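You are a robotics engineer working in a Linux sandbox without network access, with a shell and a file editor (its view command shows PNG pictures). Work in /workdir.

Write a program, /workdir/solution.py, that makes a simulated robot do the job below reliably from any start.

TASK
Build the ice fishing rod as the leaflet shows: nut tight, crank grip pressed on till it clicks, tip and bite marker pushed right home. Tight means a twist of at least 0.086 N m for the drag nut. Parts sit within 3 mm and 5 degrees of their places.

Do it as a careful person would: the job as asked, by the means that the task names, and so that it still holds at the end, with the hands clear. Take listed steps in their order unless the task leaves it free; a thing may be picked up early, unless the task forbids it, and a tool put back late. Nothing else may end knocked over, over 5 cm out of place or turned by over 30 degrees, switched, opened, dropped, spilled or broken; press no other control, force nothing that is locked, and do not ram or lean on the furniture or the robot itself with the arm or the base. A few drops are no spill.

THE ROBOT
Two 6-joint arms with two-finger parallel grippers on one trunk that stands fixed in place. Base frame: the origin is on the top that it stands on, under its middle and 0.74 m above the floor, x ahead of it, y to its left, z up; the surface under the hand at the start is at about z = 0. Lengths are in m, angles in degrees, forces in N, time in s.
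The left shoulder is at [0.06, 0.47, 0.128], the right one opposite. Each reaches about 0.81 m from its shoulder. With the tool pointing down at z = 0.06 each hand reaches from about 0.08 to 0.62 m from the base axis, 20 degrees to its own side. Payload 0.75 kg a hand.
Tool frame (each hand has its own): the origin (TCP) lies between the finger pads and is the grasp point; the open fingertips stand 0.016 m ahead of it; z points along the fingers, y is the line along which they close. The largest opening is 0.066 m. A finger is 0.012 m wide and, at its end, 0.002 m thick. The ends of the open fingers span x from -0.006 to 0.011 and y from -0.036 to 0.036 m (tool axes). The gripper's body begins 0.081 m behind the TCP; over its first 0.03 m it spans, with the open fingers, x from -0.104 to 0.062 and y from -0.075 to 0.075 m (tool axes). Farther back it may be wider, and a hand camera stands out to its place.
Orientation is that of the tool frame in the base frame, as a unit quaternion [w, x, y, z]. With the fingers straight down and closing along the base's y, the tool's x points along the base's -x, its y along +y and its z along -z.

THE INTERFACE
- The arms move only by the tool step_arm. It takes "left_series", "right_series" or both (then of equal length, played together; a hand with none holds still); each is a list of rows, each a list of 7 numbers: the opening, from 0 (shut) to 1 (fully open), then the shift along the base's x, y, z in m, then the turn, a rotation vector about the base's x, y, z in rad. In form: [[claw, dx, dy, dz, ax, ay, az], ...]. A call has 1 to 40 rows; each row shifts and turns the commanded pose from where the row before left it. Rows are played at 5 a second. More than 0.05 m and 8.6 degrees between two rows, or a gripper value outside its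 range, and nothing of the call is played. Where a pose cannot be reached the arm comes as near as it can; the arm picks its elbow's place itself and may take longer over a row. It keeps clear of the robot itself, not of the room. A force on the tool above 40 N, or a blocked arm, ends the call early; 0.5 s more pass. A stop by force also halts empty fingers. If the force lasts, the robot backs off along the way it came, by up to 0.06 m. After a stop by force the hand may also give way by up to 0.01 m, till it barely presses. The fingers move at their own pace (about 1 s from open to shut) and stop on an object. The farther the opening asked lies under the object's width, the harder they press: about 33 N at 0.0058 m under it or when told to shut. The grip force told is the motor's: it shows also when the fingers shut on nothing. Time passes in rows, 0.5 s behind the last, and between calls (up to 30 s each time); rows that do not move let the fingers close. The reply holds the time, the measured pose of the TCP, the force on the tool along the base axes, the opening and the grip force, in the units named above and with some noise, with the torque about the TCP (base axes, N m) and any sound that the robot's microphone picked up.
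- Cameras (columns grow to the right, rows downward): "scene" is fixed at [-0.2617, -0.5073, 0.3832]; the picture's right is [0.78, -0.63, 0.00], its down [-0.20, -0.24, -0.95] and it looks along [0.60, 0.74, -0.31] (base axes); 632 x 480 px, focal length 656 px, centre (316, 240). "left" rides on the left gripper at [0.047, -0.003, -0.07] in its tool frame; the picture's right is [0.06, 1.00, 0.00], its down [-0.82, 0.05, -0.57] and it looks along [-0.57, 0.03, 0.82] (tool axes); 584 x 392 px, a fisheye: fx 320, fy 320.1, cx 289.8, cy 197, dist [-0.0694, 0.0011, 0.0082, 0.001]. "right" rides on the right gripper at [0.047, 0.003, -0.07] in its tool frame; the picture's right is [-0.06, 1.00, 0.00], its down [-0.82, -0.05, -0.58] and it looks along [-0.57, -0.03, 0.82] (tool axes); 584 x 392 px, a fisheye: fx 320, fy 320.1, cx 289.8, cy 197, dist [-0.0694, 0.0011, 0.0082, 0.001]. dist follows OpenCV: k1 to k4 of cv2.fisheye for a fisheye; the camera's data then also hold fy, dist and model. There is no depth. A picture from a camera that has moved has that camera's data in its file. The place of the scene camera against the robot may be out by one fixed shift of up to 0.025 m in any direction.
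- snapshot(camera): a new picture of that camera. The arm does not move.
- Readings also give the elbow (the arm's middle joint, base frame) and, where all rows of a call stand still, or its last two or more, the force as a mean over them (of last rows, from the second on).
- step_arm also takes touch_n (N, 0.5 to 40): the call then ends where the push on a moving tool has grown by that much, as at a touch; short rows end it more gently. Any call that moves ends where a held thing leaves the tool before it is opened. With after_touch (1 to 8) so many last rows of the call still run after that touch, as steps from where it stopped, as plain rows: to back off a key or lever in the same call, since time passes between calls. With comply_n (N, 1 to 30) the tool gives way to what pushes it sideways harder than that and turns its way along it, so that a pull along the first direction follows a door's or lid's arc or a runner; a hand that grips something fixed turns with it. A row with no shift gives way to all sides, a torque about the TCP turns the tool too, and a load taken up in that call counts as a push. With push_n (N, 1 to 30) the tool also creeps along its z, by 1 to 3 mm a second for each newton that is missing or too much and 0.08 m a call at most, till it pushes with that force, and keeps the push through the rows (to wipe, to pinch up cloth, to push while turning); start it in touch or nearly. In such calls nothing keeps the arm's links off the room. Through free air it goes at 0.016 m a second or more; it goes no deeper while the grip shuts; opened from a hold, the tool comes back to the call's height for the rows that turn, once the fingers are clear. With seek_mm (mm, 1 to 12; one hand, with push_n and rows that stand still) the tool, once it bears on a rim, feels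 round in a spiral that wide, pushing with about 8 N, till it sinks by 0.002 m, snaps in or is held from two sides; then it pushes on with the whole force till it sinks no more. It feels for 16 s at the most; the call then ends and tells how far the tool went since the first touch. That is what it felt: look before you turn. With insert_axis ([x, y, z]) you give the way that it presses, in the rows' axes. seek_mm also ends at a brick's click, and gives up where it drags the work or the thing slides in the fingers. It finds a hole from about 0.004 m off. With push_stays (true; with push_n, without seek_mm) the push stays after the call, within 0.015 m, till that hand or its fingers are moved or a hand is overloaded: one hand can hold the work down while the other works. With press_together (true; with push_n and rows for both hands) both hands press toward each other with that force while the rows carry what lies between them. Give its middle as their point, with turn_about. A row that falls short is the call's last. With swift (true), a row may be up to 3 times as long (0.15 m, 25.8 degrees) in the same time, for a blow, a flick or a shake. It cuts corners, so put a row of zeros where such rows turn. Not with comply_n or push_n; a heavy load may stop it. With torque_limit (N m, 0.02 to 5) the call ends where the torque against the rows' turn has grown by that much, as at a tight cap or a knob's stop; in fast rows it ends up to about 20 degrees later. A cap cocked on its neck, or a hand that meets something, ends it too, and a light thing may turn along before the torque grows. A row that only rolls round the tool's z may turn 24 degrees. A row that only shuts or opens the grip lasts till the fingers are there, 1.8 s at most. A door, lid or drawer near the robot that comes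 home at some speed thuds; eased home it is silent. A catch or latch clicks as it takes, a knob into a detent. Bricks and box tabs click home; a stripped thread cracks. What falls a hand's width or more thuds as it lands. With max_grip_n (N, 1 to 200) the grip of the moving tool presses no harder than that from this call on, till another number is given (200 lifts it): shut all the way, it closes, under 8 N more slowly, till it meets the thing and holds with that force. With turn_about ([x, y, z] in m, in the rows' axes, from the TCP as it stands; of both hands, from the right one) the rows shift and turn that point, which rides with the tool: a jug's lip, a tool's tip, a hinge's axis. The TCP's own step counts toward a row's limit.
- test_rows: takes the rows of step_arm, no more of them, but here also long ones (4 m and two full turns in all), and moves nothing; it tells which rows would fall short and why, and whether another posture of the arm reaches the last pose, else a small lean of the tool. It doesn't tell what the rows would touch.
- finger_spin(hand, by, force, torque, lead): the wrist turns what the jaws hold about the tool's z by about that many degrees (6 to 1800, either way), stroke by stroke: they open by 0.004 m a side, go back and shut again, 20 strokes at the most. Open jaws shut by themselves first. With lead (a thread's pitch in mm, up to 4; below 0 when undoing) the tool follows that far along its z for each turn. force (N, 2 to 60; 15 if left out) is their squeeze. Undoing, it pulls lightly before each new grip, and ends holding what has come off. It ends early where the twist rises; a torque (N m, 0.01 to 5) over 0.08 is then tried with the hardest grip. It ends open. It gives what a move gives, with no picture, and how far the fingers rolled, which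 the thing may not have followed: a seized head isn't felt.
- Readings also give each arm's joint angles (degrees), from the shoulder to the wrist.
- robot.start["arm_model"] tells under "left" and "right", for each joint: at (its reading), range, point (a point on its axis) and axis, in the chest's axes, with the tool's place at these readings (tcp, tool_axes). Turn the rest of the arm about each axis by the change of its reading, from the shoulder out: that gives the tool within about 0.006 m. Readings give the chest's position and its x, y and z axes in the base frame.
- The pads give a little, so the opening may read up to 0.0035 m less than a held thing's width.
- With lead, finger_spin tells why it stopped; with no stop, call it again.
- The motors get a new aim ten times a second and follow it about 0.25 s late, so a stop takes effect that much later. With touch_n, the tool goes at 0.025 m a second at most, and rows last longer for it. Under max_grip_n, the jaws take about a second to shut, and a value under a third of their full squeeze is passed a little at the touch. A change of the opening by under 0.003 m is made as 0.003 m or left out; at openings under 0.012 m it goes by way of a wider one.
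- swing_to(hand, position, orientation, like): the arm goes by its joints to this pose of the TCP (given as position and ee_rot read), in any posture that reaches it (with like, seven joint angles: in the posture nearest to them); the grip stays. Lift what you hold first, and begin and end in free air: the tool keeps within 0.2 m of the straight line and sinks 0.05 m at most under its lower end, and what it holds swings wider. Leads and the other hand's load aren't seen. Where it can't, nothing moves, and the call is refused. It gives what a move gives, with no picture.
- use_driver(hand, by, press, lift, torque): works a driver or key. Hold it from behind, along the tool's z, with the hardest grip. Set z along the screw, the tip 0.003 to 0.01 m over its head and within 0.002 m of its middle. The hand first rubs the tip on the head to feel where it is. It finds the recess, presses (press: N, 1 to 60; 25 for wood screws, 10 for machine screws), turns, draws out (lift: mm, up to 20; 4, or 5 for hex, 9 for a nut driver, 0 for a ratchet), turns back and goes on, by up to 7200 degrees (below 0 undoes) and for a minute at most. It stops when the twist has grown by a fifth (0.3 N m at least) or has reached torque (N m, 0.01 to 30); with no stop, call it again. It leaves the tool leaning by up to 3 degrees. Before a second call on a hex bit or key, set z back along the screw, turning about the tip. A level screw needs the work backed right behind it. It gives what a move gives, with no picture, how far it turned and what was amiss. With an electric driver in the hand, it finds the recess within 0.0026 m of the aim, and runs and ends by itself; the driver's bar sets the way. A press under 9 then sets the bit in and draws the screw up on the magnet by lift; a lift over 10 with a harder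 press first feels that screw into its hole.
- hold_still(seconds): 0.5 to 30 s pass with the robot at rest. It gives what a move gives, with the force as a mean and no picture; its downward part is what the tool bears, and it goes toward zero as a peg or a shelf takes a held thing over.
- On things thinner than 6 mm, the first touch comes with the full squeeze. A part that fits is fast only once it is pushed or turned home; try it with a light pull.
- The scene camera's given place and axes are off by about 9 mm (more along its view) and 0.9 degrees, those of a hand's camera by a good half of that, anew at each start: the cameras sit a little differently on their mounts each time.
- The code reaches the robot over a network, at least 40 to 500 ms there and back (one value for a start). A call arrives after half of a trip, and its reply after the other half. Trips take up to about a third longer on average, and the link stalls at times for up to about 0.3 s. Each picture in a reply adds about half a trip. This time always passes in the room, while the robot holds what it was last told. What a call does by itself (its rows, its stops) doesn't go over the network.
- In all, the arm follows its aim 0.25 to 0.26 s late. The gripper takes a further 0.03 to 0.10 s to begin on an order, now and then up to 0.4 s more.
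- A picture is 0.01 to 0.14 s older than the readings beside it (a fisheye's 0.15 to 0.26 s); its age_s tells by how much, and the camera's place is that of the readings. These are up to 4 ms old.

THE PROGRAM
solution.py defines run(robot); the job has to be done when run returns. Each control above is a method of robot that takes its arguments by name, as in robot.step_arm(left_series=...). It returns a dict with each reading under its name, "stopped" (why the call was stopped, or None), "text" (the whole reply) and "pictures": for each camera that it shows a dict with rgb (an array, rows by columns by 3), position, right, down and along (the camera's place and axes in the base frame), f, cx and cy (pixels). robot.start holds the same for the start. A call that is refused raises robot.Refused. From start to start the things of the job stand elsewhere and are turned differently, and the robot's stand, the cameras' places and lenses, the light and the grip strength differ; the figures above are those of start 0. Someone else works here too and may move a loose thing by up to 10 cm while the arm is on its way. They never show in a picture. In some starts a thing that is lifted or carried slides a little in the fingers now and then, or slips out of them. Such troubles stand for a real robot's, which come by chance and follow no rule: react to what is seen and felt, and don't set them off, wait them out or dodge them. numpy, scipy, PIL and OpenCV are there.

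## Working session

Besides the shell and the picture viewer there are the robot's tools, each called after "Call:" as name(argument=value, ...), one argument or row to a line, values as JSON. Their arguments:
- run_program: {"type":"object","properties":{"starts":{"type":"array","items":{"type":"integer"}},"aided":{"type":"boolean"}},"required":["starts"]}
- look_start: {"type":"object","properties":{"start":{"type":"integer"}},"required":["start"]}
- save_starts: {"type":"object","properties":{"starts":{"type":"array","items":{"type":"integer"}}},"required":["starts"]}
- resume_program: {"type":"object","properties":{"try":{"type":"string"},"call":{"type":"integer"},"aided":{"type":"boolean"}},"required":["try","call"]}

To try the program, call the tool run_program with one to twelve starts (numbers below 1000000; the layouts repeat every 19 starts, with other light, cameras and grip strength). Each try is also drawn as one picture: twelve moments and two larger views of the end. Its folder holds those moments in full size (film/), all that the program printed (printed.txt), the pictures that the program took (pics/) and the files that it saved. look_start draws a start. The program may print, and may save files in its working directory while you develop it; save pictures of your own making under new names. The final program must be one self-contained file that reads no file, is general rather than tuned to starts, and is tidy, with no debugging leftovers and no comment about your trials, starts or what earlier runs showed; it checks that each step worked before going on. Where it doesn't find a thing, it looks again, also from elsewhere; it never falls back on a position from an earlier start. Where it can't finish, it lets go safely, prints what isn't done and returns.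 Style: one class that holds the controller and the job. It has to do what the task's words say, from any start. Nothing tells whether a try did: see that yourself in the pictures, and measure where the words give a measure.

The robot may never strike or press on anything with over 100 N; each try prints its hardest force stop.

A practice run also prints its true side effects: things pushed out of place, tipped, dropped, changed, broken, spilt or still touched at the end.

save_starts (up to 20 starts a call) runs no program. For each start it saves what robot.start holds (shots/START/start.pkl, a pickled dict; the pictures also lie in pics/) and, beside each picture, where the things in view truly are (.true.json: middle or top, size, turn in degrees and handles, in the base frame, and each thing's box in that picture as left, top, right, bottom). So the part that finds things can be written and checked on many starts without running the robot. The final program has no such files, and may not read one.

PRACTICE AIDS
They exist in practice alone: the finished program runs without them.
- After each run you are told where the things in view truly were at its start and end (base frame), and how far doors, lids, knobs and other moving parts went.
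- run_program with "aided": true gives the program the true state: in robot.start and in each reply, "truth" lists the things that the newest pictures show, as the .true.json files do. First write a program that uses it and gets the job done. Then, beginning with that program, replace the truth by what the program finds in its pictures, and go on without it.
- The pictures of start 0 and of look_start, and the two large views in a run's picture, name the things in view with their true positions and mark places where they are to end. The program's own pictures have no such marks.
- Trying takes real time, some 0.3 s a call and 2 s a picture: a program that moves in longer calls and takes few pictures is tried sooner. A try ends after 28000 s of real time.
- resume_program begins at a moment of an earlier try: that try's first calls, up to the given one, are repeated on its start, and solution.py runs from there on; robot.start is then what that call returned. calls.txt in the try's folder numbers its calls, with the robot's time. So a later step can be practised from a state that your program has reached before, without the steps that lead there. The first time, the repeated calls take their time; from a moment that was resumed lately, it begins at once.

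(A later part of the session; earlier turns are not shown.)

Call:
run_program(
  starts=[164,165,166,167,168,169,170,171,172,173,174,175],
)

```text
start 164: the program ran to its end; ended at 904 s after 689 calls; force stops 0; side effects: none; picture: runs/067_start164/film.png
truly, at the start (base frame, m): rod handle middle [0.105, 0.172, 0.02], turned 128.0 degrees; cork washer middle [0.357, 0.269, 0.02], turned -86.0 degrees; red line spool middle [0.262, -0.114, 0.012], turned -97.0 degrees; brass washer middle [0.361, 0.214, 0.019], turned -86.0 degrees; yellow rod tip middle [0.339, 0.034, 0.02], turned -103.0 degrees; bite marker middle [0.298, 0.055, 0.02], turned -103.0 degrees; drag nut middle [0.434, 0.214, 0.007], turned 2.0 degrees; crank grip middle [0.475, 0.398, 0.006], turned -7.0 degrees; tip rest middle [0.32, 0.054, 0.011], turned -103.0 degrees; parts board middle [0.356, 0.284, 0.012], turned -86.0 degrees; leaflet middle [0.577, 0.108, 0.133], turned -88.0 degrees; woolly hat middle [0.571, 0.598, 0.093], turned -75.0 degrees
truly, at the end (base frame, m): rod handle middle [0.197, 0.02, 0.02], turned -89.0 degrees; red line spool middle [0.198, -0.013, 0.023], turned -34.0 degrees; brass washer middle [0.198, -0.013, 0.026], turned 8.0 degrees; yellow rod tip middle [0.2, -0.166, 0.013], turned -89.0 degrees; bite marker middle [0.201, -0.277, 0.011], turned -90.0 degrees; drag nut middle [0.198, -0.013, 0.034], turned 102.0 degrees; crank grip middle [0.216, -0.025, 0.038], turned 4.0 degrees; parts board middle [0.356, 0.285, 0.012], turned -87.0 degrees; ice fishing lure middle [0.58, -0.45, 0.006], turned -88.0 degrees; woolly hat middle [0.571, 0.598, 0.093], turned -75.0 degrees; ice fishing lure middle [0.62, -0.37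, 0.006], turned -101.0 degrees; tip rest middle [0.32, 0.054, 0.011], turned -103.0 degrees
The rod is built.

start 165: the program ran to its end; ended at 919 s after 642 calls; force stops 0; side effects: none; picture: runs/067_start165/film.png
truly, at the start (base frame, m): rod handle middle [0.137, -0.197, 0.02], turned 168.0 degrees; cork washer middle [0.322, 0.074, 0.02], turned -120.0 degrees; red line spool middle [0.333, -0.186, 0.012], turned 124.0 degrees; brass washer middle [0.294, 0.027, 0.019], turned -120.0 degrees; yellow rod tip middle [0.457, -0.16, 0.02], turned -93.0 degrees; bite marker middle [0.414, -0.147, 0.02], turned -93.0 degrees; drag nut middle [0.441, 0.135, 0.007], turned -59.0 degrees; crank grip middle [0.299, 0.279, 0.006], turned -84.0 degrees; woolly hat middle [0.621, 0.448, 0.093], turned -75.0 degrees; tip rest middle [0.436, -0.144, 0.011], turned -93.0 degrees; leaflet middle [0.628, -0.123, 0.133], turned -92.0 degrees; parts board middle [0.33, 0.087, 0.012], turned -120.0 degrees
truly, at the end (base frame, m): rod handle middle [0.183, 0.033, 0.02], turned -91.0 degrees; red line spool middle [0.182, -0.001, 0.023], turned -67.0 degrees; brass washer middle [0.182, 0.0, 0.026], turned -109.0 degrees; yellow rod tip middle [0.178, -0.153, 0.013], turned -91.0 degrees; bite marker middle [0.176, -0.264, 0.011], turned -91.0 degrees; drag nut middle [0.182, 0.0, 0.034], turned -7.0 degrees; crank grip middle [0.191, -0.021, 0.038], turned -50.0 degrees; tip rest middle [0.436, -0.144, 0.011], turned -93.0 degrees; woolly hat middle [0.621, 0.448, 0.093], turned -75.0 degrees; parts board middle [0.33, 0.087, 0.012], turned -120.0 degrees
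The rod is built.

start 166: the program ran to its end; ended at 884 s after 731 calls; force stops 0; side effects: none; picture: runs/067_start166/film.png
truly, at the start (base frame, m): rod handle middle [0.195, 0.165, 0.02], turned -77.0 degrees; cork washer middle [0.371, 0.215, 0.02], turned -87.0 degrees; red line spool middle [0.196, -0.147, 0.012], turned -74.0 degrees; brass washer middle [0.374, 0.16, 0.019], turned -87.0 degrees; yellow rod tip middle [0.445, -0.019, 0.02], turned -64.0 degrees; bite marker middle [0.4, -0.028, 0.02], turned -64.0 degrees; drag nut middle [0.442, 0.118, 0.007], turned 92.0 degrees; crank grip middle [0.437, 0.248, 0.006], turned 131.0 degrees; tip rest middle [0.418, -0.015, 0.011], turned -64.0 degrees; leaflet middle [0.623, 0.023, 0.133], turned -87.0 degrees; parts board middle [0.37, 0.23, 0.012], turned -87.0 degrees
truly, at the end (base frame, m): rod handle middle [0.224, 0.031, 0.02], turned -93.0 degrees; red line spool middle [0.222, -0.002, 0.023], turned -18.0 degrees; brass washer middle [0.223, -0.001, 0.026], turned 10.0 degrees; yellow rod tip middle [0.214, -0.155, 0.013], turned -93.0 degrees; bite marker middle [0.207, -0.266, 0.011], turned -93.0 degrees; drag nut middle [0.222, -0.002, 0.034], turned 22.0 degrees; crank grip middle [0.244, -0.009, 0.038], turned -60.0 degrees; parts board middle [0.37, 0.23, 0.012], turned -87.0 degrees
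The rod is built.

start 167: the program ran to its end; ended at 1034 s after 618 calls; force stops 0; side effects: none; picture: runs/067_start167/film.png
truly, at the start (base frame, m): rod handle middle [0.16, 0.128, 0.02], turned 101.0 degrees; cork washer middle [0.393, 0.293, 0.02], turned -94.0 degrees; red line spool middle [0.305, 0.159, 0.012], turned 83.0 degrees; brass washer middle [0.389, 0.238, 0.019], turned -94.0 degrees; yellow rod tip middle [0.485, -0.102, 0.02], turned -90.0 degrees; bite marker middle [0.441, -0.091, 0.02], turned -90.0 degrees; drag nut middle [0.435, 0.092, 0.007], turned -150.0 degrees; crank grip middle [0.346, 0.361, 0.006], turned 4.0 degrees; parts board middle [0.394, 0.308, 0.012], turned -94.0 degrees; tip rest middle [0.463, -0.087, 0.011], turned -90.0 degrees; woolly hat middle [0.621, 0.548, 0.093], turned -75.0 degrees; leaflet middle [0.643, 0.05, 0.133], turned -91.0 degrees
truly, at the end (base frame, m): rod handle middle [0.212, 0.035, 0.02], turned -90.0 degrees; red line spool middle [0.212, 0.002, 0.023], turned 68.0 degrees; brass washer middle [0.213, 0.002, 0.026], turned 154.0 degrees; yellow rod tip middle [0.212, -0.152, 0.013], turned -90.0 degrees; bite marker middle [0.211, -0.263, 0.011], turned -90.0 degrees; drag nut middle [0.212, 0.002, 0.034], turned -118.0 degrees; crank grip middle [0.22, 0.023, 0.038], turned -157.0 degrees; parts board middle [0.394, 0.308, 0.012], turned -94.0 degrees; woolly hat middle [0.621, 0.548, 0.093], turned -75.0 degrees
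The rod is built.

start 168: the program ran to its end; ended at 831 s after 679 calls; force stops 0; side effects: none; picture: runs/067_start168/film.png
truly, at the start (base frame, m): rod handle middle [0.159, 0.166, 0.02], turned 148.0 degrees; cork washer middle [0.359, 0.161, 0.02], turned -84.0 degrees; red line spool middle [0.209, -0.248, 0.012], turned -168.0 degrees; brass washer middle [0.365, 0.106, 0.019], turned -84.0 degrees; yellow rod tip middle [0.381, -0.134, 0.02], turned -74.0 degrees; bite marker middle [0.335, -0.136, 0.02], turned -74.0 degrees; drag nut middle [0.461, 0.173, 0.007], turned -75.0 degrees; crank grip middle [0.42, 0.31, 0.006], turned 81.0 degrees; tip rest middle [0.356, -0.126, 0.011], turned -74.0 degrees; parts board middle [0.357, 0.176, 0.012], turned -84.0 degrees; leaflet middle [0.561, -0.073, 0.133], turned -89.0 degrees
truly, at the end (base frame, m): rod handle middle [0.217, 0.04, 0.02], turned -89.0 degrees; red line spool middle [0.218, 0.007, 0.023], turned -19.0 degrees; brass washer middle [0.218, 0.007, 0.026], turned 62.0 degrees; yellow rod tip middle [0.221, -0.146, 0.013], turned -89.0 degrees; bite marker middle [0.223, -0.257, 0.011], turned -90.0 degrees; drag nut middle [0.217, 0.007, 0.034], turned 21.0 degrees; crank grip middle [0.239, 0.0, 0.038], turned -23.0 degrees; parts board middle [0.356, 0.178, 0.012], turned -84.0 degrees; woolly hat middle [0.571, 0.498, 0.093], turned -75.0 degrees; tip rest middle [0.356, -0.126, 0.011], turned -75.0 degrees; ice fishing lure middle [0.58, -0.55, 0.006], turned -88.0 degrees; ice fishing lure middle [0.62, -0.47, 0.006], turned -101.0 degrees
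The rod is built.

start 169: the program ran to its end; ended at 879 s after 660 calls; force stops 0; side effects: none; picture: runs/067_start169/film.png
truly, at the start (base frame, m): rod handle middle [0.269, -0.153, 0.02], turned -88.0 degrees; cork washer middle [0.421, 0.128, 0.02], turned -86.0 degrees; red line spool middle [0.039, -0.169, 0.012], turned -95.0 degrees; brass washer middle [0.425, 0.073, 0.019], turned -86.0 degrees; yellow rod tip middle [0.451, -0.097, 0.02], turned -96.0 degrees; bite marker middle [0.408, -0.081, 0.02], turned -96.0 degrees; drag nut middle [0.28, 0.175, 0.007], turned -132.0 degrees; crank grip middle [0.395, 0.292, 0.006], turned 176.0 degrees; parts board middle [0.42, 0.143, 0.012], turned -86.0 degrees; tip rest middle [0.43, -0.079, 0.011], turned -96.0 degrees; leaflet middle [0.621, -0.131, 0.133], turned -85.0 degrees; ice fishing lure middle [0.67, -0.52, 0.006], turned -101.0 degrees
truly, at the end (base frame, m): rod handle middle [0.214, 0.034, 0.02], turned -92.0 degrees; red line spool middle [0.213, 0.0, 0.023], turned -28.0 degrees; brass washer middle [0.213, 0.002, 0.026], turned -175.0 degrees; yellow rod tip middle [0.207, -0.152, 0.013], turned -92.0 degrees; bite marker middle [0.203, -0.263, 0.011], turned -91.0 degrees; drag nut middle [0.213, 0.001, 0.034], turned 43.0 degrees; crank grip middle [0.233, -0.01, 0.038], turned -2.0 degrees; parts board middle [0.42, 0.143, 0.012], turned -86.0 degrees; woolly hat middle [0.621, 0.448, 0.093], turned -75.0 degrees
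The rod is built.

start 170: the program ran to its end; ended at 783 s after 609 calls; force stops 0; side effects: none; picture: runs/067_start170/film.png
truly, at the start (base frame, m): rod handle middle [0.201, 0.13, 0.02], turned 10.0 degrees; cork washer middle [0.368, 0.29, 0.02], turned -100.0 degrees; red line spool middle [0.2, -0.135, 0.012], turned -71.0 degrees; brass washer middle [0.359, 0.236, 0.019], turned -100.0 degrees; yellow rod tip middle [0.455, 0.027, 0.02], turned -71.0 degrees; bite marker middle [0.41, 0.024, 0.02], turned -71.0 degrees; drag nut middle [0.454, 0.287, 0.007], turned -26.0 degrees; crank grip middle [0.493, 0.392, 0.006], turned -29.0 degrees; parts board middle [0.371, 0.305, 0.012], turned -100.0 degrees; tip rest middle [0.429, 0.034, 0.011], turned -71.0 degrees; leaflet middle [0.628, 0.072, 0.133], turned -85.0 degrees
truly, at the end (base frame, m): rod handle middle [0.23, 0.032, 0.02], turned -90.0 degrees; red line spool middle [0.23, 0.0, 0.023], turned -13.0 degrees; brass washer middle [0.23, 0.0, 0.026], turned -49.0 degrees; yellow rod tip middle [0.229, -0.154, 0.013], turned -90.0 degrees; bite marker middle [0.228, -0.265, 0.011], turned -90.0 degrees; drag nut middle [0.23, -0.001, 0.034], turned 81.0 degrees; crank grip middle [0.252, -0.006, 0.038], turned -53.0 degrees; parts board middle [0.37, 0.305, 0.012], turned -100.0 degrees; woolly hat middle [0.621, 0.598, 0.093], turned -75.0 degrees; ice fishing lure middle [0.63, -0.45, 0.006], turned -88.0 degrees
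The rod is built.

start 171: the program ran to its end; ended at 740 s after 636 calls; force stops 0; side effects: none; picture: runs/067_start171/film.png
truly, at the start (base frame, m): rod handle middle [0.166, 0.079, 0.02], turned -108.0 degrees; cork washer middle [0.365, 0.205, 0.02], turned -79.0 degrees; red line spool middle [0.203, -0.164, 0.012], turned 157.0 degrees; brass washer middle [0.375, 0.151, 0.019], turned -79.0 degrees; yellow rod tip middle [0.371, -0.058, 0.02], turned -123.0 degrees; bite marker middle [0.339, -0.025, 0.02], turned -123.0 degrees; drag nut middle [0.229, 0.296, 0.007], turned -95.0 degrees; crank grip middle [0.335, 0.43, 0.006], turned 140.0 degrees; tip rest middle [0.36, -0.033, 0.011], turned -123.0 degrees; leaflet middle [0.567, 0.046, 0.133], turned -88.0 degrees; parts board middle [0.362, 0.219, 0.012], turned -79.0 degrees
truly, at the end (base frame, m): rod handle middle [0.225, 0.034, 0.02], turned -90.0 degrees; red line spool middle [0.225, 0.002, 0.023], turned -149.0 degrees; brass washer middle [0.223, 0.001, 0.026], turned 142.0 degrees; yellow rod tip middle [0.224, -0.152, 0.013], turned -90.0 degrees; bite marker middle [0.223, -0.263, 0.011], turned -91.0 degrees; drag nut middle [0.225, 0.001, 0.034], turned 55.0 degrees; crank grip middle [0.206, -0.01, 0.038], turned -172.0 degrees; parts board middle [0.361, 0.22, 0.012], turned -79.0 degrees; woolly hat middle [0.571, 0.598, 0.093], turned -75.0 degrees; ice fishing lure middle [0.58, -0.45, 0.006], turned -88.0 degrees; ice fishing lure middle [0.62, -0.37, 0.006], turned -101.0 degrees
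The rod is built.

start 172: the program ran to its end; ended at 947 s after 669 calls; force stops 0; side effects: none; picture: runs/067_start172/film.png
truly, at the start (base frame, m): rod handle middle [0.242, 0.128, 0.02], turned -72.0 degrees; cork washer middle [0.39, 0.199, 0.02], turned -85.0 degrees; red line spool middle [0.203, -0.101, 0.012], turned -161.0 degrees; brass washer middle [0.395, 0.144, 0.019], turned -85.0 degrees; yellow rod tip middle [0.364, -0.133, 0.02], turned -90.0 degrees; bite marker middle [0.32, -0.122, 0.02], turned -90.0 degrees; drag nut middle [0.285, 0.288, 0.007], turned 32.0 degrees; crank grip middle [0.165, 0.341, 0.006], turned 77.0 degrees; tip rest middle [0.342, -0.118, 0.011], turned -90.0 degrees; woolly hat middle [0.571, 0.548, 0.093], turned -75.0 degrees; parts board middle [0.389, 0.214, 0.012], turned -85.0 degrees; leaflet middle [0.549, 0.165, 0.133], turned -88.0 degrees
truly, at the end (base frame, m): rod handle middle [0.253, 0.052, 0.02], turned -92.0 degrees; red line spool middle [0.253, 0.018, 0.023], turned -53.0 degrees; brass washer middle [0.253, 0.018, 0.026], turned 22.0 degrees; yellow rod tip middle [0.247, -0.134, 0.013], turned -92.0 degrees; bite marker middle [0.244, -0.245, 0.011], turned -92.0 degrees; drag nut middle [0.252, 0.019, 0.034], turned 138.0 degrees; crank grip middle [0.266, 0.0, 0.038], turned -54.0 degrees; parts board middle [0.388, 0.215, 0.012], turned -85.0 degrees; woolly hat middle [0.571, 0.548, 0.093], turned -75.0 degrees; tip rest middle [0.341, -0.118, 0.011], turned -90.0 degrees; ice fishing lure middle [0.58, -0.5, 0.006], turned -88.0 degrees; leaflet middle [0.549, 0.165, 0.133], turned -88.0 degrees; ice fishing lure middle [0.62, -0.42, 0.006],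 turned -101.0 degrees
The rod is built.

start 173: the program ran to its end; ended at 886 s after 713 calls; force stops 0; side effects: none; picture: runs/067_start173/film.png
truly, at the start (base frame, m): rod handle middle [0.177, 0.248, 0.02], turned -58.0 degrees; cork washer middle [0.359, 0.381, 0.02], turned -91.0 degrees; red line spool middle [0.127, 0.008, 0.012], turned 159.0 degrees; brass washer middle [0.358, 0.326, 0.019], turned -91.0 degrees; yellow rod tip middle [0.338, -0.002, 0.02], turned -70.0 degrees; bite marker middle [0.293, -0.007, 0.02], turned -70.0 degrees; drag nut middle [0.388, 0.452, 0.015], turned 111.0 degrees; crank grip middle [0.311, 0.487, 0.006], turned 168.0 degrees; ice fishing lure middle [0.58, -0.4, 0.006], turned -88.0 degrees; ice fishing lure middle [0.62, -0.32, 0.006], turned -101.0 degrees; parts board middle [0.359, 0.396, 0.012], turned -91.0 degrees; cloudberry jar middle [0.63, -0.72, 0.053], turned -127.0 degrees; woolly hat middle [0.57, 0.648, 0.093], turned -75.0 degrees; leaflet middle [0.558, 0.168, 0.133], turned -99.0 degrees
truly, at the end (base frame, m): rod handle middle [0.207, 0.007, 0.02], turned -79.0 degrees; red line spool middle [0.214, -0.026, 0.023], turned 4.0 degrees; brass washer middle [0.214, -0.025, 0.026], turned 44.0 degrees; yellow rod tip middle [0.242, -0.176, 0.013], turned -79.0 degrees; bite marker middle [0.263, -0.285, 0.011], turned -80.0 degrees; drag nut middle [0.213, -0.026, 0.034], turned 179.0 degrees; crank grip middle [0.236, -0.024, 0.038], turned 111.0 degrees; parts board middle [0.359, 0.397, 0.012], turned -91.0 degrees; ice fishing lure middle [0.58, -0.4, 0.006], turned -88.0 degrees; leaflet middle [0.558, 0.168, 0.133], turned -99.0 degrees; ice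 fishing lure middle [0.62, -0.32, 0.006], turned -101.0 degrees
The rod is built.

start 174: the program ran to its end; ended at 1102 s after 662 calls; force stops 0; side effects: none; picture: runs/067_start174/film.png
truly, at the start (base frame, m): rod handle middle [0.177, 0.062, 0.02], turned -116.0 degrees; cork washer middle [0.32, 0.135, 0.02], turned -90.0 degrees; red line spool middle [0.125, -0.239, 0.012], turned -177.0 degrees; brass washer middle [0.32, 0.08, 0.019], turned -90.0 degrees; yellow rod tip middle [0.281, -0.23, 0.02], turned -126.0 degrees; bite marker middle [0.252, -0.195, 0.02], turned -126.0 degrees; drag nut middle [0.394, 0.202, 0.007], turned -44.0 degrees; crank grip middle [0.282, 0.222, 0.01], turned -165.0 degrees; parts board middle [0.32, 0.15, 0.012], turned -90.0 degrees; tip rest middle [0.272, -0.204, 0.011], turned -126.0 degrees; leaflet middle [0.518, -0.079, 0.133], turned -87.0 degrees; ice fishing lure middle [0.57, -0.52, 0.006], turned -101.0 degrees; woolly hat middle [0.521, 0.448, 0.093], turned -75.0 degrees; ice fishing lure middle [0.53, -0.6, 0.006], turned -88.0 degrees
truly, at the end (base frame, m): rod handle middle [0.196, 0.046, 0.02], turned -100.0 degrees; red line spool middle [0.191, 0.013, 0.023], turned -24.0 degrees; brass washer middle [0.191, 0.013, 0.026], turned 148.0 degrees; yellow rod tip middle [0.164, -0.137, 0.013], turned -100.0 degrees; bite marker middle [0.144, -0.247, 0.011], turned -101.0 degrees; drag nut middle [0.191, 0.013, 0.034], turned 52.0 degrees; crank grip middle [0.212, 0.004, 0.038], turned -29.0 degrees; woolly hat middle [0.521, 0.448, 0.093], turned -75.0 degrees; tip rest middle [0.272, -0.205, 0.011], turned -126.0 degrees; parts board middle [0.32,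 0.15, 0.012], turned -90.0 degrees; ice fishing lure middle [0.53, -0.6, 0.006], turned -88.0 degrees; ice fishing lure middle [0.57, -0.52, 0.006], turned -101.0 degrees
The rod is built.

start 175: the program ran to its end; ended at 810 s after 632 calls; force stops 0; side effects: none; picture: runs/067_start175/film.png
truly, at the start (base frame, m): rod handle middle [0.259, 0.259, 0.02], turned -114.0 degrees; cork washer middle [0.417, 0.225, 0.02], turned -91.0 degrees; red line spool middle [0.21, -0.09, 0.012], turned -46.0 degrees; brass washer middle [0.416, 0.17, 0.019], turned -91.0 degrees; yellow rod tip middle [0.399, -0.035, 0.02], turned -107.0 degrees; bite marker middle [0.36, -0.012, 0.02], turned -107.0 degrees; drag nut middle [0.519, 0.247, 0.007], turned 121.0 degrees; crank grip middle [0.397, 0.408, 0.006], turned -156.0 degrees; tip rest middle [0.383, -0.014, 0.011], turned -107.0 degrees; parts board middle [0.418, 0.24, 0.012], turned -91.0 degrees; leaflet middle [0.602, -0.039, 0.133], turned -99.0 degrees; woolly hat middle [0.621, 0.548, 0.093], turned -75.0 degrees
truly, at the end (base frame, m): rod handle middle [0.16, 0.076, 0.02], turned -91.0 degrees; red line spool middle [0.16, 0.043, 0.023], turned 15.0 degrees; brass washer middle [0.16, 0.043, 0.026], turned -41.0 degrees; yellow rod tip middle [0.157, -0.11, 0.013], turned -91.0 degrees; bite marker middle [0.155, -0.221, 0.011], turned -91.0 degrees; drag nut middle [0.16, 0.043, 0.034], turned -142.0 degrees; crank grip middle [0.182, 0.049, 0.038], turned 17.0 degrees; parts board middle [0.417, 0.24, 0.012], turned -91.0 degrees; woolly hat middle [0.621, 0.548, 0.093], turned -75.0 degrees
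The rod is built.
```

```bash
cd /workdir; for d in runs/067_start*; do echo "$d: $(cat $d/printed.txt | tr '\n' '|' | cut -c1-400)"; done; ls runs/067_start164 runs/067_start164/film; grep -il "thud\|crack\|slid\|slip" runs/067_start*/calls.txt; head -5 runs/067_start164/calls.txt | cut -c1-300
```

```text
runs/067_start164: The rod is built.|
runs/067_start165: The rod is built.|
runs/067_start166: The rod is built.|
runs/067_start167: The rod is built.|
runs/067_start168: The rod is built.|
runs/067_start169: The rod is built.|
runs/067_start170: The rod is built.|
runs/067_start171: The rod is built.|
runs/067_start172: The rod is built.|
runs/067_start173: The rod is built.|
runs/067_start174: The rod is built.|
runs/067_start175: The rod is built.|
runs/067_start164:
calls.txt
film
film.png
pics
printed.txt
solution.py

runs/067_start164/film:
00_0s.png
01_42s.png
02_74s.png
03_97s.png
04_137s.png
05_194s.png
06_267s.png
07_390s.png
08_571s.png
09_670s.png
10_783s.png
11_904s.png
1 2.9 s swing_to
2 4.0 s step_arm
3 6.0 s step_arm
4 7.1 s hold_still
5 7.2 s snapshot
```

View /workdir/runs/067_start174/film.png

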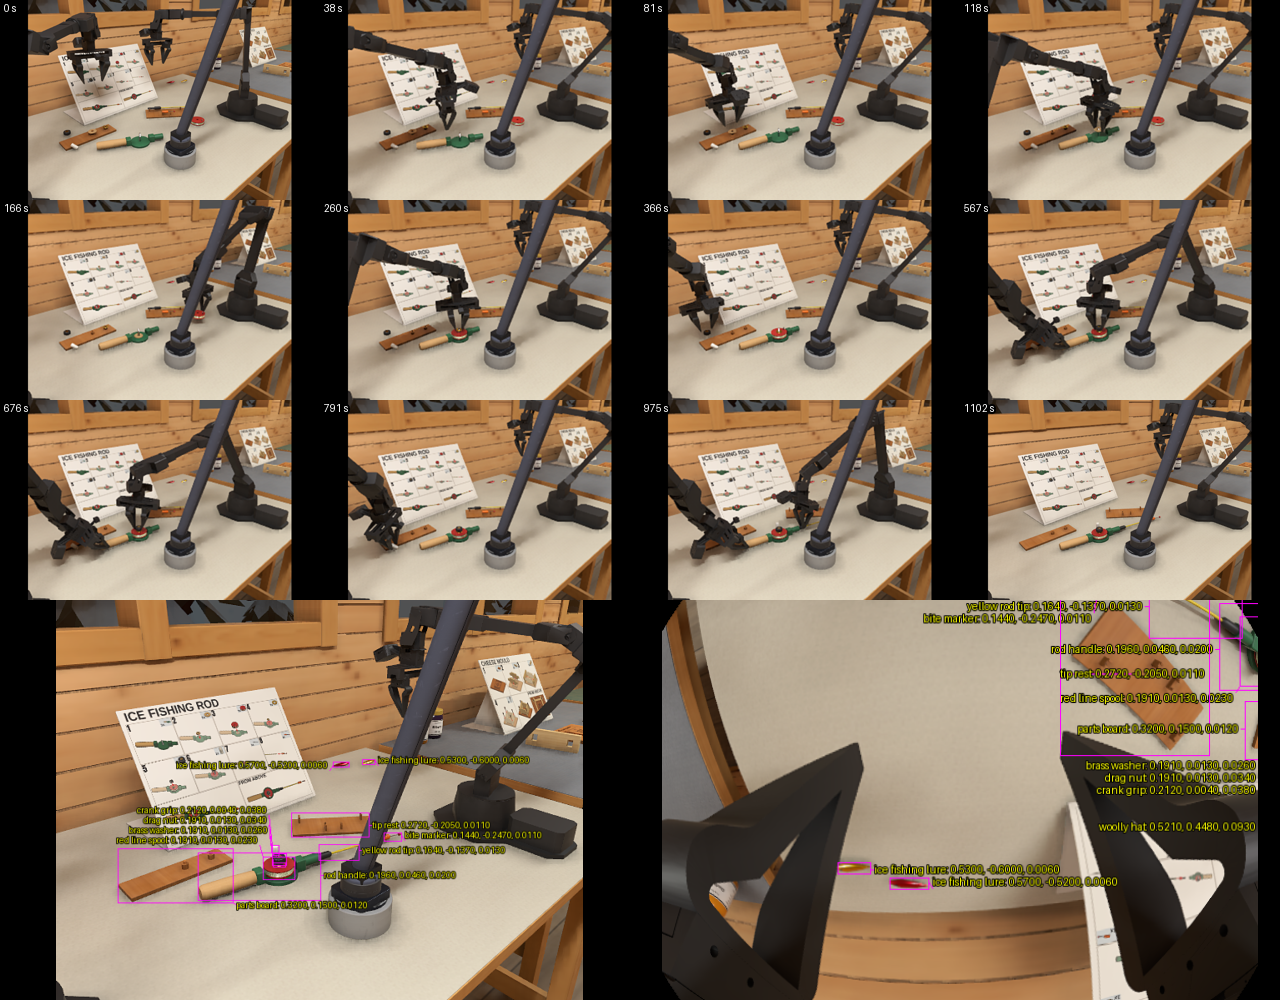

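Call:
run_program(
  starts=[176,177,178,179,180,181,182,183,184,185,186,187],
)

```text
start 176: the program ran to its end; ended at 767 s after 611 calls; force stops 0; side effects: none; picture: runs/068_start176/film.png
truly, at the start (base frame, m): rod handle middle [0.173, 0.19, 0.02], turned -79.0 degrees; cork washer middle [0.356, 0.292, 0.02], turned -96.0 degrees; red line spool middle [0.184, -0.053, 0.012], turned 90.0 degrees; brass washer middle [0.35, 0.238, 0.019], turned -96.0 degrees; yellow rod tip middle [0.368, -0.066, 0.02], turned -100.0 degrees; bite marker middle [0.327, -0.047, 0.02], turned -100.0 degrees; drag nut middle [0.36, 0.337, 0.015], turned -96.0 degrees; crank grip middle [0.511, 0.334, 0.006], turned -168.0 degrees; ice fishing lure middle [0.58, -0.5, 0.006], turned -88.0 degrees; ice fishing lure middle [0.62, -0.42, 0.006], turned -101.0 degrees; parts board middle [0.357, 0.307, 0.012], turned -96.0 degrees; woolly hat middle [0.57, 0.548, 0.093], turned -75.0 degrees; cloudberry jar middle [0.63, -0.82, 0.053], turned -127.0 degrees
truly, at the end (base frame, m): rod handle middle [0.243, 0.051, 0.02], turned -90.0 degrees; red line spool middle [0.243, 0.018, 0.023], turned 93.0 degrees; brass washer middle [0.244, 0.019, 0.026], turned 159.0 degrees; yellow rod tip middle [0.244, -0.136, 0.013], turned -90.0 degrees; bite marker middle [0.244, -0.247, 0.011], turned -90.0 degrees; drag nut middle [0.243, 0.018, 0.034], turned -178.0 degrees; crank grip middle [0.242, 0.04, 0.038], turned 85.0 degrees; parts board middle [0.357, 0.307, 0.012], turned -96.0 degrees; woolly hat middle [0.57, 0.548, 0.093], turned -75.0 degrees; ice fishing lure middle [0.58, -0.5, 0.006], turned -88.0 degrees; ice fishing lure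 middle [0.62, -0.42, 0.006], turned -101.0 degrees
The rod is built.

start 177: the program ran to its end; ended at 950 s after 744 calls; force stops 0; side effects: none; picture: runs/068_start177/film.png
truly, at the start (base frame, m): rod handle middle [0.215, 0.297, 0.02], turned -87.0 degrees; cork washer middle [0.435, 0.204, 0.02], turned -92.0 degrees; red line spool middle [0.216, 0.033, 0.012], turned -156.0 degrees; brass washer middle [0.433, 0.149, 0.019], turned -92.0 degrees; yellow rod tip middle [0.447, -0.056, 0.02], turned -94.0 degrees; bite marker middle [0.404, -0.042, 0.02], turned -94.0 degrees; drag nut middle [0.309, 0.257, 0.007], turned 119.0 degrees; crank grip middle [0.373, 0.342, 0.006], turned 108.0 degrees; tip rest middle [0.426, -0.04, 0.011], turned -94.0 degrees; parts board middle [0.435, 0.219, 0.012], turned -92.0 degrees; leaflet middle [0.598, 0.159, 0.133], turned -86.0 degrees
truly, at the end (base frame, m): rod handle middle [0.299, 0.043, 0.02], turned -89.0 degrees; red line spool middle [0.3, 0.01, 0.023], turned -28.0 degrees; brass washer middle [0.3, 0.01, 0.026], turned -8.0 degrees; yellow rod tip middle [0.304, -0.143, 0.013], turned -88.0 degrees; bite marker middle [0.307, -0.254, 0.011], turned -89.0 degrees; drag nut middle [0.3, 0.01, 0.034], turned 116.0 degrees; crank grip middle [0.32, -0.001, 0.038], turned -65.0 degrees; parts board middle [0.435, 0.219, 0.012], turned -92.0 degrees
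The rod is built.

start 178: the program ran to its end; ended at 843 s after 673 calls; force stops 0; side effects: none; picture: runs/068_start178/film.png
truly, at the start (base frame, m): rod handle middle [0.189, 0.001, 0.02], turned 46.0 degrees; cork washer middle [0.41, 0.152, 0.02], turned -93.0 degrees; red line spool middle [0.065, -0.174, 0.012], turned -95.0 degrees; brass washer middle [0.408, 0.097, 0.019], turned -93.0 degrees; yellow rod tip middle [0.392, -0.156, 0.02], turned -99.0 degrees; bite marker middle [0.35, -0.138, 0.02], turned -99.0 degrees; drag nut middle [0.336, 0.095, 0.007], turned -139.0 degrees; crank grip middle [0.511, 0.162, 0.006], turned -152.0 degrees; tip rest middle [0.372, -0.137, 0.011], turned -99.0 degrees; parts board middle [0.411, 0.167, 0.012], turned -93.0 degrees; leaflet middle [0.583, -0.168, 0.133], turned -85.0 degrees
truly, at the end (base frame, m): rod handle middle [0.22, 0.031, 0.02], turned -92.0 degrees; red line spool middle [0.219, -0.002, 0.023], turned -28.0 degrees; brass washer middle [0.219, -0.002, 0.026], turned -65.0 degrees; yellow rod tip middle [0.213, -0.155, 0.013], turned -92.0 degrees; bite marker middle [0.208, -0.266, 0.011], turned -93.0 degrees; drag nut middle [0.219, -0.002, 0.034], turned 109.0 degrees; crank grip middle [0.239, -0.012, 0.038], turned -41.0 degrees; parts board middle [0.411, 0.167, 0.012], turned -93.0 degrees; tip rest middle [0.372, -0.137, 0.011], turned -99.0 degrees; woolly hat middle [0.621, 0.448, 0.093], turned -75.0 degrees; leaflet middle [0.583, -0.168, 0.133], turned -85.0 degrees
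Mishap: stopped in row 4 (left hand): the held thing left the tool; the commanded pose is now the measured one
The rod is built.

start 179: the program ran to its end; ended at 993 s after 638 calls; force stops 0; side effects: none; picture: runs/068_start179/film.png
truly, at the start (base frame, m): rod handle middle [0.203, 0.219, 0.02], turned 6.0 degrees; cork washer middle [0.441, 0.273, 0.02], turned -67.0 degrees; red line spool middle [0.257, -0.094, 0.012], turned 74.0 degrees; brass washer middle [0.463, 0.222, 0.019], turned -67.0 degrees; yellow rod tip middle [0.442, 0.037, 0.02], turned -78.0 degrees; bite marker middle [0.396, 0.039, 0.02], turned -78.0 degrees; drag nut middle [0.262, 0.337, 0.007], turned 32.0 degrees; crank grip middle [0.339, 0.462, 0.006], turned 160.0 degrees; ice fishing lure middle [0.63, -0.4, 0.006], turned -88.0 degrees; ice fishing lure middle [0.67, -0.32, 0.006], turned -101.0 degrees; parts board middle [0.435, 0.286, 0.012], turned -67.0 degrees; cloudberry jar middle [0.68, -0.72, 0.053], turned -127.0 degrees
truly, at the end (base frame, m): rod handle middle [0.199, 0.058, 0.02], turned -89.0 degrees; red line spool middle [0.199, 0.025, 0.023], turned 150.0 degrees; brass washer middle [0.199, 0.025, 0.026], turned 113.0 degrees; yellow rod tip middle [0.202, -0.128, 0.013], turned -89.0 degrees; bite marker middle [0.204, -0.239, 0.011], turned -89.0 degrees; drag nut middle [0.199, 0.025, 0.034], turned 30.0 degrees; crank grip middle [0.179, 0.036, 0.038], turned 159.0 degrees; parts board middle [0.435, 0.286, 0.012], turned -67.0 degrees; ice fishing lure middle [0.63, -0.4, 0.006], turned -88.0 degrees
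The rod is built.

start 180: the program ran to its end; ended at 801 s after 636 calls; force stops 0; side effects: none; picture: runs/068_start180/film.png
truly, at the start (base frame, m): rod handle middle [0.187, 0.159, 0.02], turned 126.0 degrees; cork washer middle [0.401, 0.116, 0.02], turned -89.0 degrees; red line spool middle [0.15, -0.032, 0.012], turned 69.0 degrees; brass washer middle [0.402, 0.061, 0.019], turned -89.0 degrees; yellow rod tip middle [0.372, -0.097, 0.02], turned -64.0 degrees; bite marker middle [0.327, -0.107, 0.02], turned -64.0 degrees; drag nut middle [0.4, 0.161, 0.015], turned -89.0 degrees; crank grip middle [0.346, 0.33, 0.006], turned -179.0 degrees; tip rest middle [0.345, -0.094, 0.011], turned -64.0 degrees; leaflet middle [0.57, 0.014, 0.133], turned -88.0 degrees; parts board middle [0.401, 0.131, 0.012], turned -89.0 degrees; woolly hat middle [0.621, 0.448, 0.093], turned -75.0 degrees
truly, at the end (base frame, m): rod handle middle [0.225, 0.051, 0.02], turned -92.0 degrees; red line spool middle [0.224, 0.018, 0.023], turned 71.0 degrees; brass washer middle [0.224, 0.018, 0.026], turned 19.0 degrees; yellow rod tip middle [0.218, -0.135, 0.013], turned -92.0 degrees; bite marker middle [0.213, -0.246, 0.011], turned -93.0 degrees; drag nut middle [0.223, 0.018, 0.034], turned 9.0 degrees; crank grip middle [0.231, 0.039, 0.038], turned 36.0 degrees; parts board middle [0.401, 0.131, 0.012], turned -89.0 degrees; tip rest middle [0.346, -0.093, 0.011], turned -65.0 degrees; woolly hat middle [0.621, 0.448, 0.093], turned -75.0 degrees
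The rod is built.

start 181: the program ran to its end; ended at 962 s after 715 calls; force stops 0; side effects: none; picture: runs/068_start181/film.png
truly, at the start (base frame, m): rod handle middle [0.126, -0.01, 0.02], turned -107.0 degrees; cork washer middle [0.36, 0.035, 0.02], turned -96.0 degrees; red line spool middle [0.107, -0.289, 0.012], turned 18.0 degrees; brass washer middle [0.354, -0.02, 0.019], turned -96.0 degrees; yellow rod tip middle [0.317, -0.21, 0.02], turned -93.0 degrees; bite marker middle [0.273, -0.196, 0.02], turned -93.0 degrees; drag nut middle [0.322, 0.252, 0.007], turned -96.0 degrees; crank grip middle [0.391, 0.271, 0.006], turned -98.0 degrees; parts board middle [0.361, 0.049, 0.012], turned -96.0 degrees; leaflet middle [0.555, -0.19, 0.133], turned -86.0 degrees; tip rest middle [0.295, -0.194, 0.011], turned -93.0 degrees; woolly hat middle [0.571, 0.398, 0.093], turned -75.0 degrees; ice fishing lure middle [0.62, -0.57, 0.006], turned -101.0 degrees
truly, at the end (base frame, m): rod handle middle [0.208, 0.031, 0.02], turned -92.0 degrees; red line spool middle [0.206, -0.001, 0.023], turned 67.0 degrees; brass washer middle [0.206, -0.001, 0.026], turned -68.0 degrees; yellow rod tip middle [0.201, -0.155, 0.013], turned -92.0 degrees; bite marker middle [0.197, -0.266, 0.011], turned -92.0 degrees; drag nut middle [0.207, -0.002, 0.034], turned -136.0 degrees; crank grip middle [0.215, 0.019, 0.038], turned -15.0 degrees; tip rest middle [0.295, -0.194, 0.011], turned -93.0 degrees; woolly hat middle [0.571, 0.398, 0.093], turned -75.0 degrees; leaflet middle [0.555, -0.19, 0.133], turned -86.0 degrees
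The rod is built.

start 182: the program ran to its end; ended at 854 s after 669 calls; force stops 0; side effects: none; picture: runs/068_start182/film.png
truly, at the start (base frame, m): rod handle middle [0.26, 0.105, 0.02], turned -148.0 degrees; cork washer middle [0.372, 0.366, 0.02], turned -116.0 degrees; red line spool middle [0.31, -0.202, 0.012], turned -43.0 degrees; brass washer middle [0.348, 0.317, 0.019], turned -116.0 degrees; yellow rod tip middle [0.479, 0.014, 0.02], turned -83.0 degrees; bite marker middle [0.433, 0.02, 0.02], turned -83.0 degrees; drag nut middle [0.377, 0.225, 0.007], turned -179.0 degrees; crank grip middle [0.551, 0.406, 0.006], turned 12.0 degrees; parts board middle [0.379, 0.38, 0.012], turned -116.0 degrees; tip rest middle [0.455, 0.026, 0.011], turned -83.0 degrees; leaflet middle [0.636, 0.098, 0.133], turned -90.0 degrees
truly, at the end (base frame, m): rod handle middle [0.212, 0.029, 0.02], turned -89.0 degrees; red line spool middle [0.213, -0.004, 0.023], turned 26.0 degrees; brass washer middle [0.213, -0.004, 0.026], turned 32.0 degrees; yellow rod tip middle [0.214, -0.157, 0.013], turned -89.0 degrees; bite marker middle [0.216, -0.268, 0.011], turned -89.0 degrees; drag nut middle [0.212, -0.004, 0.034], turned 88.0 degrees; crank grip middle [0.233, 0.006, 0.038], turned 2.0 degrees; parts board middle [0.379, 0.38, 0.012], turned -116.0 degrees
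Mishap: stopped in row 4 (left hand): the held thing left the tool; the commanded pose is now the measured one
The rod is built.

start 183: the program ran to its end; ended at 1168 s after 670 calls; force stops 0; side effects: none; picture: runs/068_start183/film.png
truly, at the start (base frame, m): rod handle middle [0.105, 0.172, 0.02], turned 128.0 degrees; cork washer middle [0.357, 0.269, 0.02], turned -86.0 degrees; red line spool middle [0.262, -0.114, 0.012], turned -97.0 degrees; brass washer middle [0.361, 0.214, 0.019], turned -86.0 degrees; yellow rod tip middle [0.339, 0.034, 0.02], turned -103.0 degrees; bite marker middle [0.298, 0.055, 0.02], turned -103.0 degrees; drag nut middle [0.434, 0.214, 0.007], turned 2.0 degrees; crank grip middle [0.475, 0.398, 0.006], turned -7.0 degrees; tip rest middle [0.32, 0.054, 0.011], turned -103.0 degrees; parts board middle [0.356, 0.284, 0.012], turned -86.0 degrees; leaflet middle [0.577, 0.108, 0.133], turned -88.0 degrees
truly, at the end (base frame, m): rod handle middle [0.204, 0.029, 0.02], turned -90.0 degrees; red line spool middle [0.204, -0.004, 0.023], turned -8.0 degrees; brass washer middle [0.205, -0.003, 0.026], turned -45.0 degrees; yellow rod tip middle [0.206, -0.157, 0.013], turned -90.0 degrees; bite marker middle [0.206, -0.268, 0.011], turned -90.0 degrees; drag nut middle [0.205, -0.004, 0.034], turned -63.0 degrees; crank grip middle [0.226, -0.007, 0.038], turned -23.0 degrees; parts board middle [0.355, 0.285, 0.012], turned -86.0 degrees; ice fishing lure middle [0.58, -0.45, 0.006], turned -88.0 degrees; woolly hat middle [0.57, 0.598, 0.093], turned -75.0 degrees; ice fishing lure middle [0.62, -0.37, 0.006], turned -101.0 degrees; tip rest middle [0.32, 0.054, 0.011], turned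 -103.0 degrees
The rod is built.

start 184: the program ran to its end; ended at 810 s after 624 calls; force stops 0; side effects: none; picture: runs/068_start184/film.png
truly, at the start (base frame, m): rod handle middle [0.137, -0.197, 0.02], turned 168.0 degrees; cork washer middle [0.322, 0.074, 0.02], turned -120.0 degrees; red line spool middle [0.333, -0.186, 0.012], turned 124.0 degrees; brass washer middle [0.294, 0.027, 0.019], turned -120.0 degrees; yellow rod tip middle [0.457, -0.16, 0.02], turned -93.0 degrees; bite marker middle [0.414, -0.147, 0.02], turned -93.0 degrees; drag nut middle [0.441, 0.135, 0.007], turned -59.0 degrees; crank grip middle [0.299, 0.279, 0.006], turned -84.0 degrees; parts board middle [0.33, 0.087, 0.012], turned -120.0 degrees; tip rest middle [0.436, -0.144, 0.011], turned -93.0 degrees; leaflet middle [0.628, -0.123, 0.133], turned -92.0 degrees
truly, at the end (base frame, m): rod handle middle [0.189, 0.032, 0.02], turned -88.0 degrees; red line spool middle [0.191, -0.001, 0.023], turned -102.0 degrees; brass washer middle [0.191, -0.001, 0.026], turned 110.0 degrees; yellow rod tip middle [0.197, -0.154, 0.013], turned -88.0 degrees; bite marker middle [0.201, -0.264, 0.011], turned -88.0 degrees; drag nut middle [0.191, -0.001, 0.034], turned 37.0 degrees; crank grip middle [0.186, -0.023, 0.038], turned -80.0 degrees; tip rest middle [0.435, -0.144, 0.011], turned -93.0 degrees; parts board middle [0.33, 0.087, 0.012], turned -120.0 degrees
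The rod is built.

start 185: the program ran to its end; ended at 898 s after 657 calls; force stops 0; side effects: none; picture: runs/068_start185/film.png
truly, at the start (base frame, m): rod handle middle [0.195, 0.165, 0.02], turned -77.0 degrees; cork washer middle [0.371, 0.215, 0.02], turned -87.0 degrees; red line spool middle [0.196, -0.147, 0.012], turned -74.0 degrees; brass washer middle [0.374, 0.16, 0.019], turned -87.0 degrees; yellow rod tip middle [0.445, -0.019, 0.02], turned -64.0 degrees; bite marker middle [0.4, -0.028, 0.02], turned -64.0 degrees; drag nut middle [0.442, 0.118, 0.007], turned 92.0 degrees; crank grip middle [0.437, 0.248, 0.006], turned 131.0 degrees; tip rest middle [0.418, -0.015, 0.011], turned -64.0 degrees; parts board middle [0.37, 0.23, 0.012], turned -87.0 degrees; leaflet middle [0.623, 0.023, 0.133], turned -87.0 degrees
truly, at the end (base frame, m): rod handle middle [0.227, 0.036, 0.02], turned -93.0 degrees; red line spool middle [0.225, 0.003, 0.023], turned -1.0 degrees; brass washer middle [0.226, 0.003, 0.026], turned 16.0 degrees; yellow rod tip middle [0.217, -0.15, 0.013], turned -93.0 degrees; bite marker middle [0.21, -0.261, 0.011], turned -94.0 degrees; drag nut middle [0.225, 0.003, 0.034], turned -175.0 degrees; crank grip middle [0.248, 0.003, 0.038], turned 23.0 degrees; parts board middle [0.37, 0.23, 0.012], turned -87.0 degrees; woolly hat middle [0.621, 0.548, 0.093], turned -75.0 degrees
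The rod is built.

start 186: the program ran to its end; ended at 793 s after 636 calls; force stops 0; side effects: none; picture: runs/068_start186/film.png
truly, at the start (base frame, m): rod handle middle [0.16, 0.128, 0.02], turned 101.0 degrees; cork washer middle [0.393, 0.293, 0.02], turned -94.0 degrees; red line spool middle [0.305, 0.159, 0.012], turned 83.0 degrees; brass washer middle [0.389, 0.238, 0.019], turned -94.0 degrees; yellow rod tip middle [0.485, -0.102, 0.02], turned -90.0 degrees; bite marker middle [0.441, -0.091, 0.02], turned -90.0 degrees; drag nut middle [0.435, 0.092, 0.007], turned -150.0 degrees; crank grip middle [0.346, 0.361, 0.006], turned 4.0 degrees; tip rest middle [0.463, -0.087, 0.011], turned -90.0 degrees; parts board middle [0.394, 0.308, 0.012], turned -94.0 degrees; leaflet middle [0.643, 0.05, 0.133], turned -91.0 degrees
truly, at the end (base frame, m): rod handle middle [0.213, 0.032, 0.02], turned -91.0 degrees; red line spool middle [0.212, 0.0, 0.023], turned 75.0 degrees; brass washer middle [0.212, -0.001, 0.026], turned -163.0 degrees; yellow rod tip middle [0.209, -0.154, 0.013], turned -91.0 degrees; bite marker middle [0.207, -0.265, 0.011], turned -92.0 degrees; drag nut middle [0.213, -0.001, 0.034], turned 168.0 degrees; crank grip middle [0.218, 0.021, 0.038], turned -158.0 degrees; parts board middle [0.394, 0.308, 0.012], turned -94.0 degrees; woolly hat middle [0.621, 0.548, 0.093], turned -75.0 degrees
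The rod is built.

start 187: the program ran to its end; ended at 905 s after 742 calls; force stops 0; side effects: none; picture: runs/068_start187/film.png
truly, at the start (base frame, m): rod handle middle [0.159, 0.166, 0.02], turned 148.0 degrees; cork washer middle [0.359, 0.161, 0.02], turned -84.0 degrees; red line spool middle [0.209, -0.248, 0.012], turned -168.0 degrees; brass washer middle [0.365, 0.106, 0.019], turned -84.0 degrees; yellow rod tip middle [0.381, -0.134, 0.02], turned -74.0 degrees; bite marker middle [0.335, -0.136, 0.02], turned -74.0 degrees; drag nut middle [0.461, 0.173, 0.007], turned -75.0 degrees; crank grip middle [0.42, 0.31, 0.006], turned 81.0 degrees; tip rest middle [0.356, -0.126, 0.011], turned -74.0 degrees; parts board middle [0.357, 0.176, 0.012], turned -84.0 degrees; leaflet middle [0.561, -0.073, 0.133], turned -89.0 degrees
truly, at the end (base frame, m): rod handle middle [0.223, 0.032, 0.02], turned -88.0 degrees; red line spool middle [0.225, -0.001, 0.023], turned -21.0 degrees; brass washer middle [0.225, -0.001, 0.026], turned -177.0 degrees; yellow rod tip middle [0.23, -0.154, 0.013], turned -88.0 degrees; bite marker middle [0.234, -0.265, 0.011], turned -86.0 degrees; drag nut middle [0.224, -0.001, 0.034], turned 14.0 degrees; crank grip middle [0.246, -0.009, 0.038], turned -76.0 degrees; parts board middle [0.357, 0.176, 0.012], turned -84.0 degrees; woolly hat middle [0.571, 0.498, 0.093], turned -75.0 degrees; tip rest middle [0.355, -0.126, 0.011], turned -74.0 degrees; ice fishing lure middle [0.58, -0.55, 0.006], turned -88.0 degrees; ice fishing lure middle [0.62, -0.47, 0.006], turned -101.0 degrees
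The rod is built.
```

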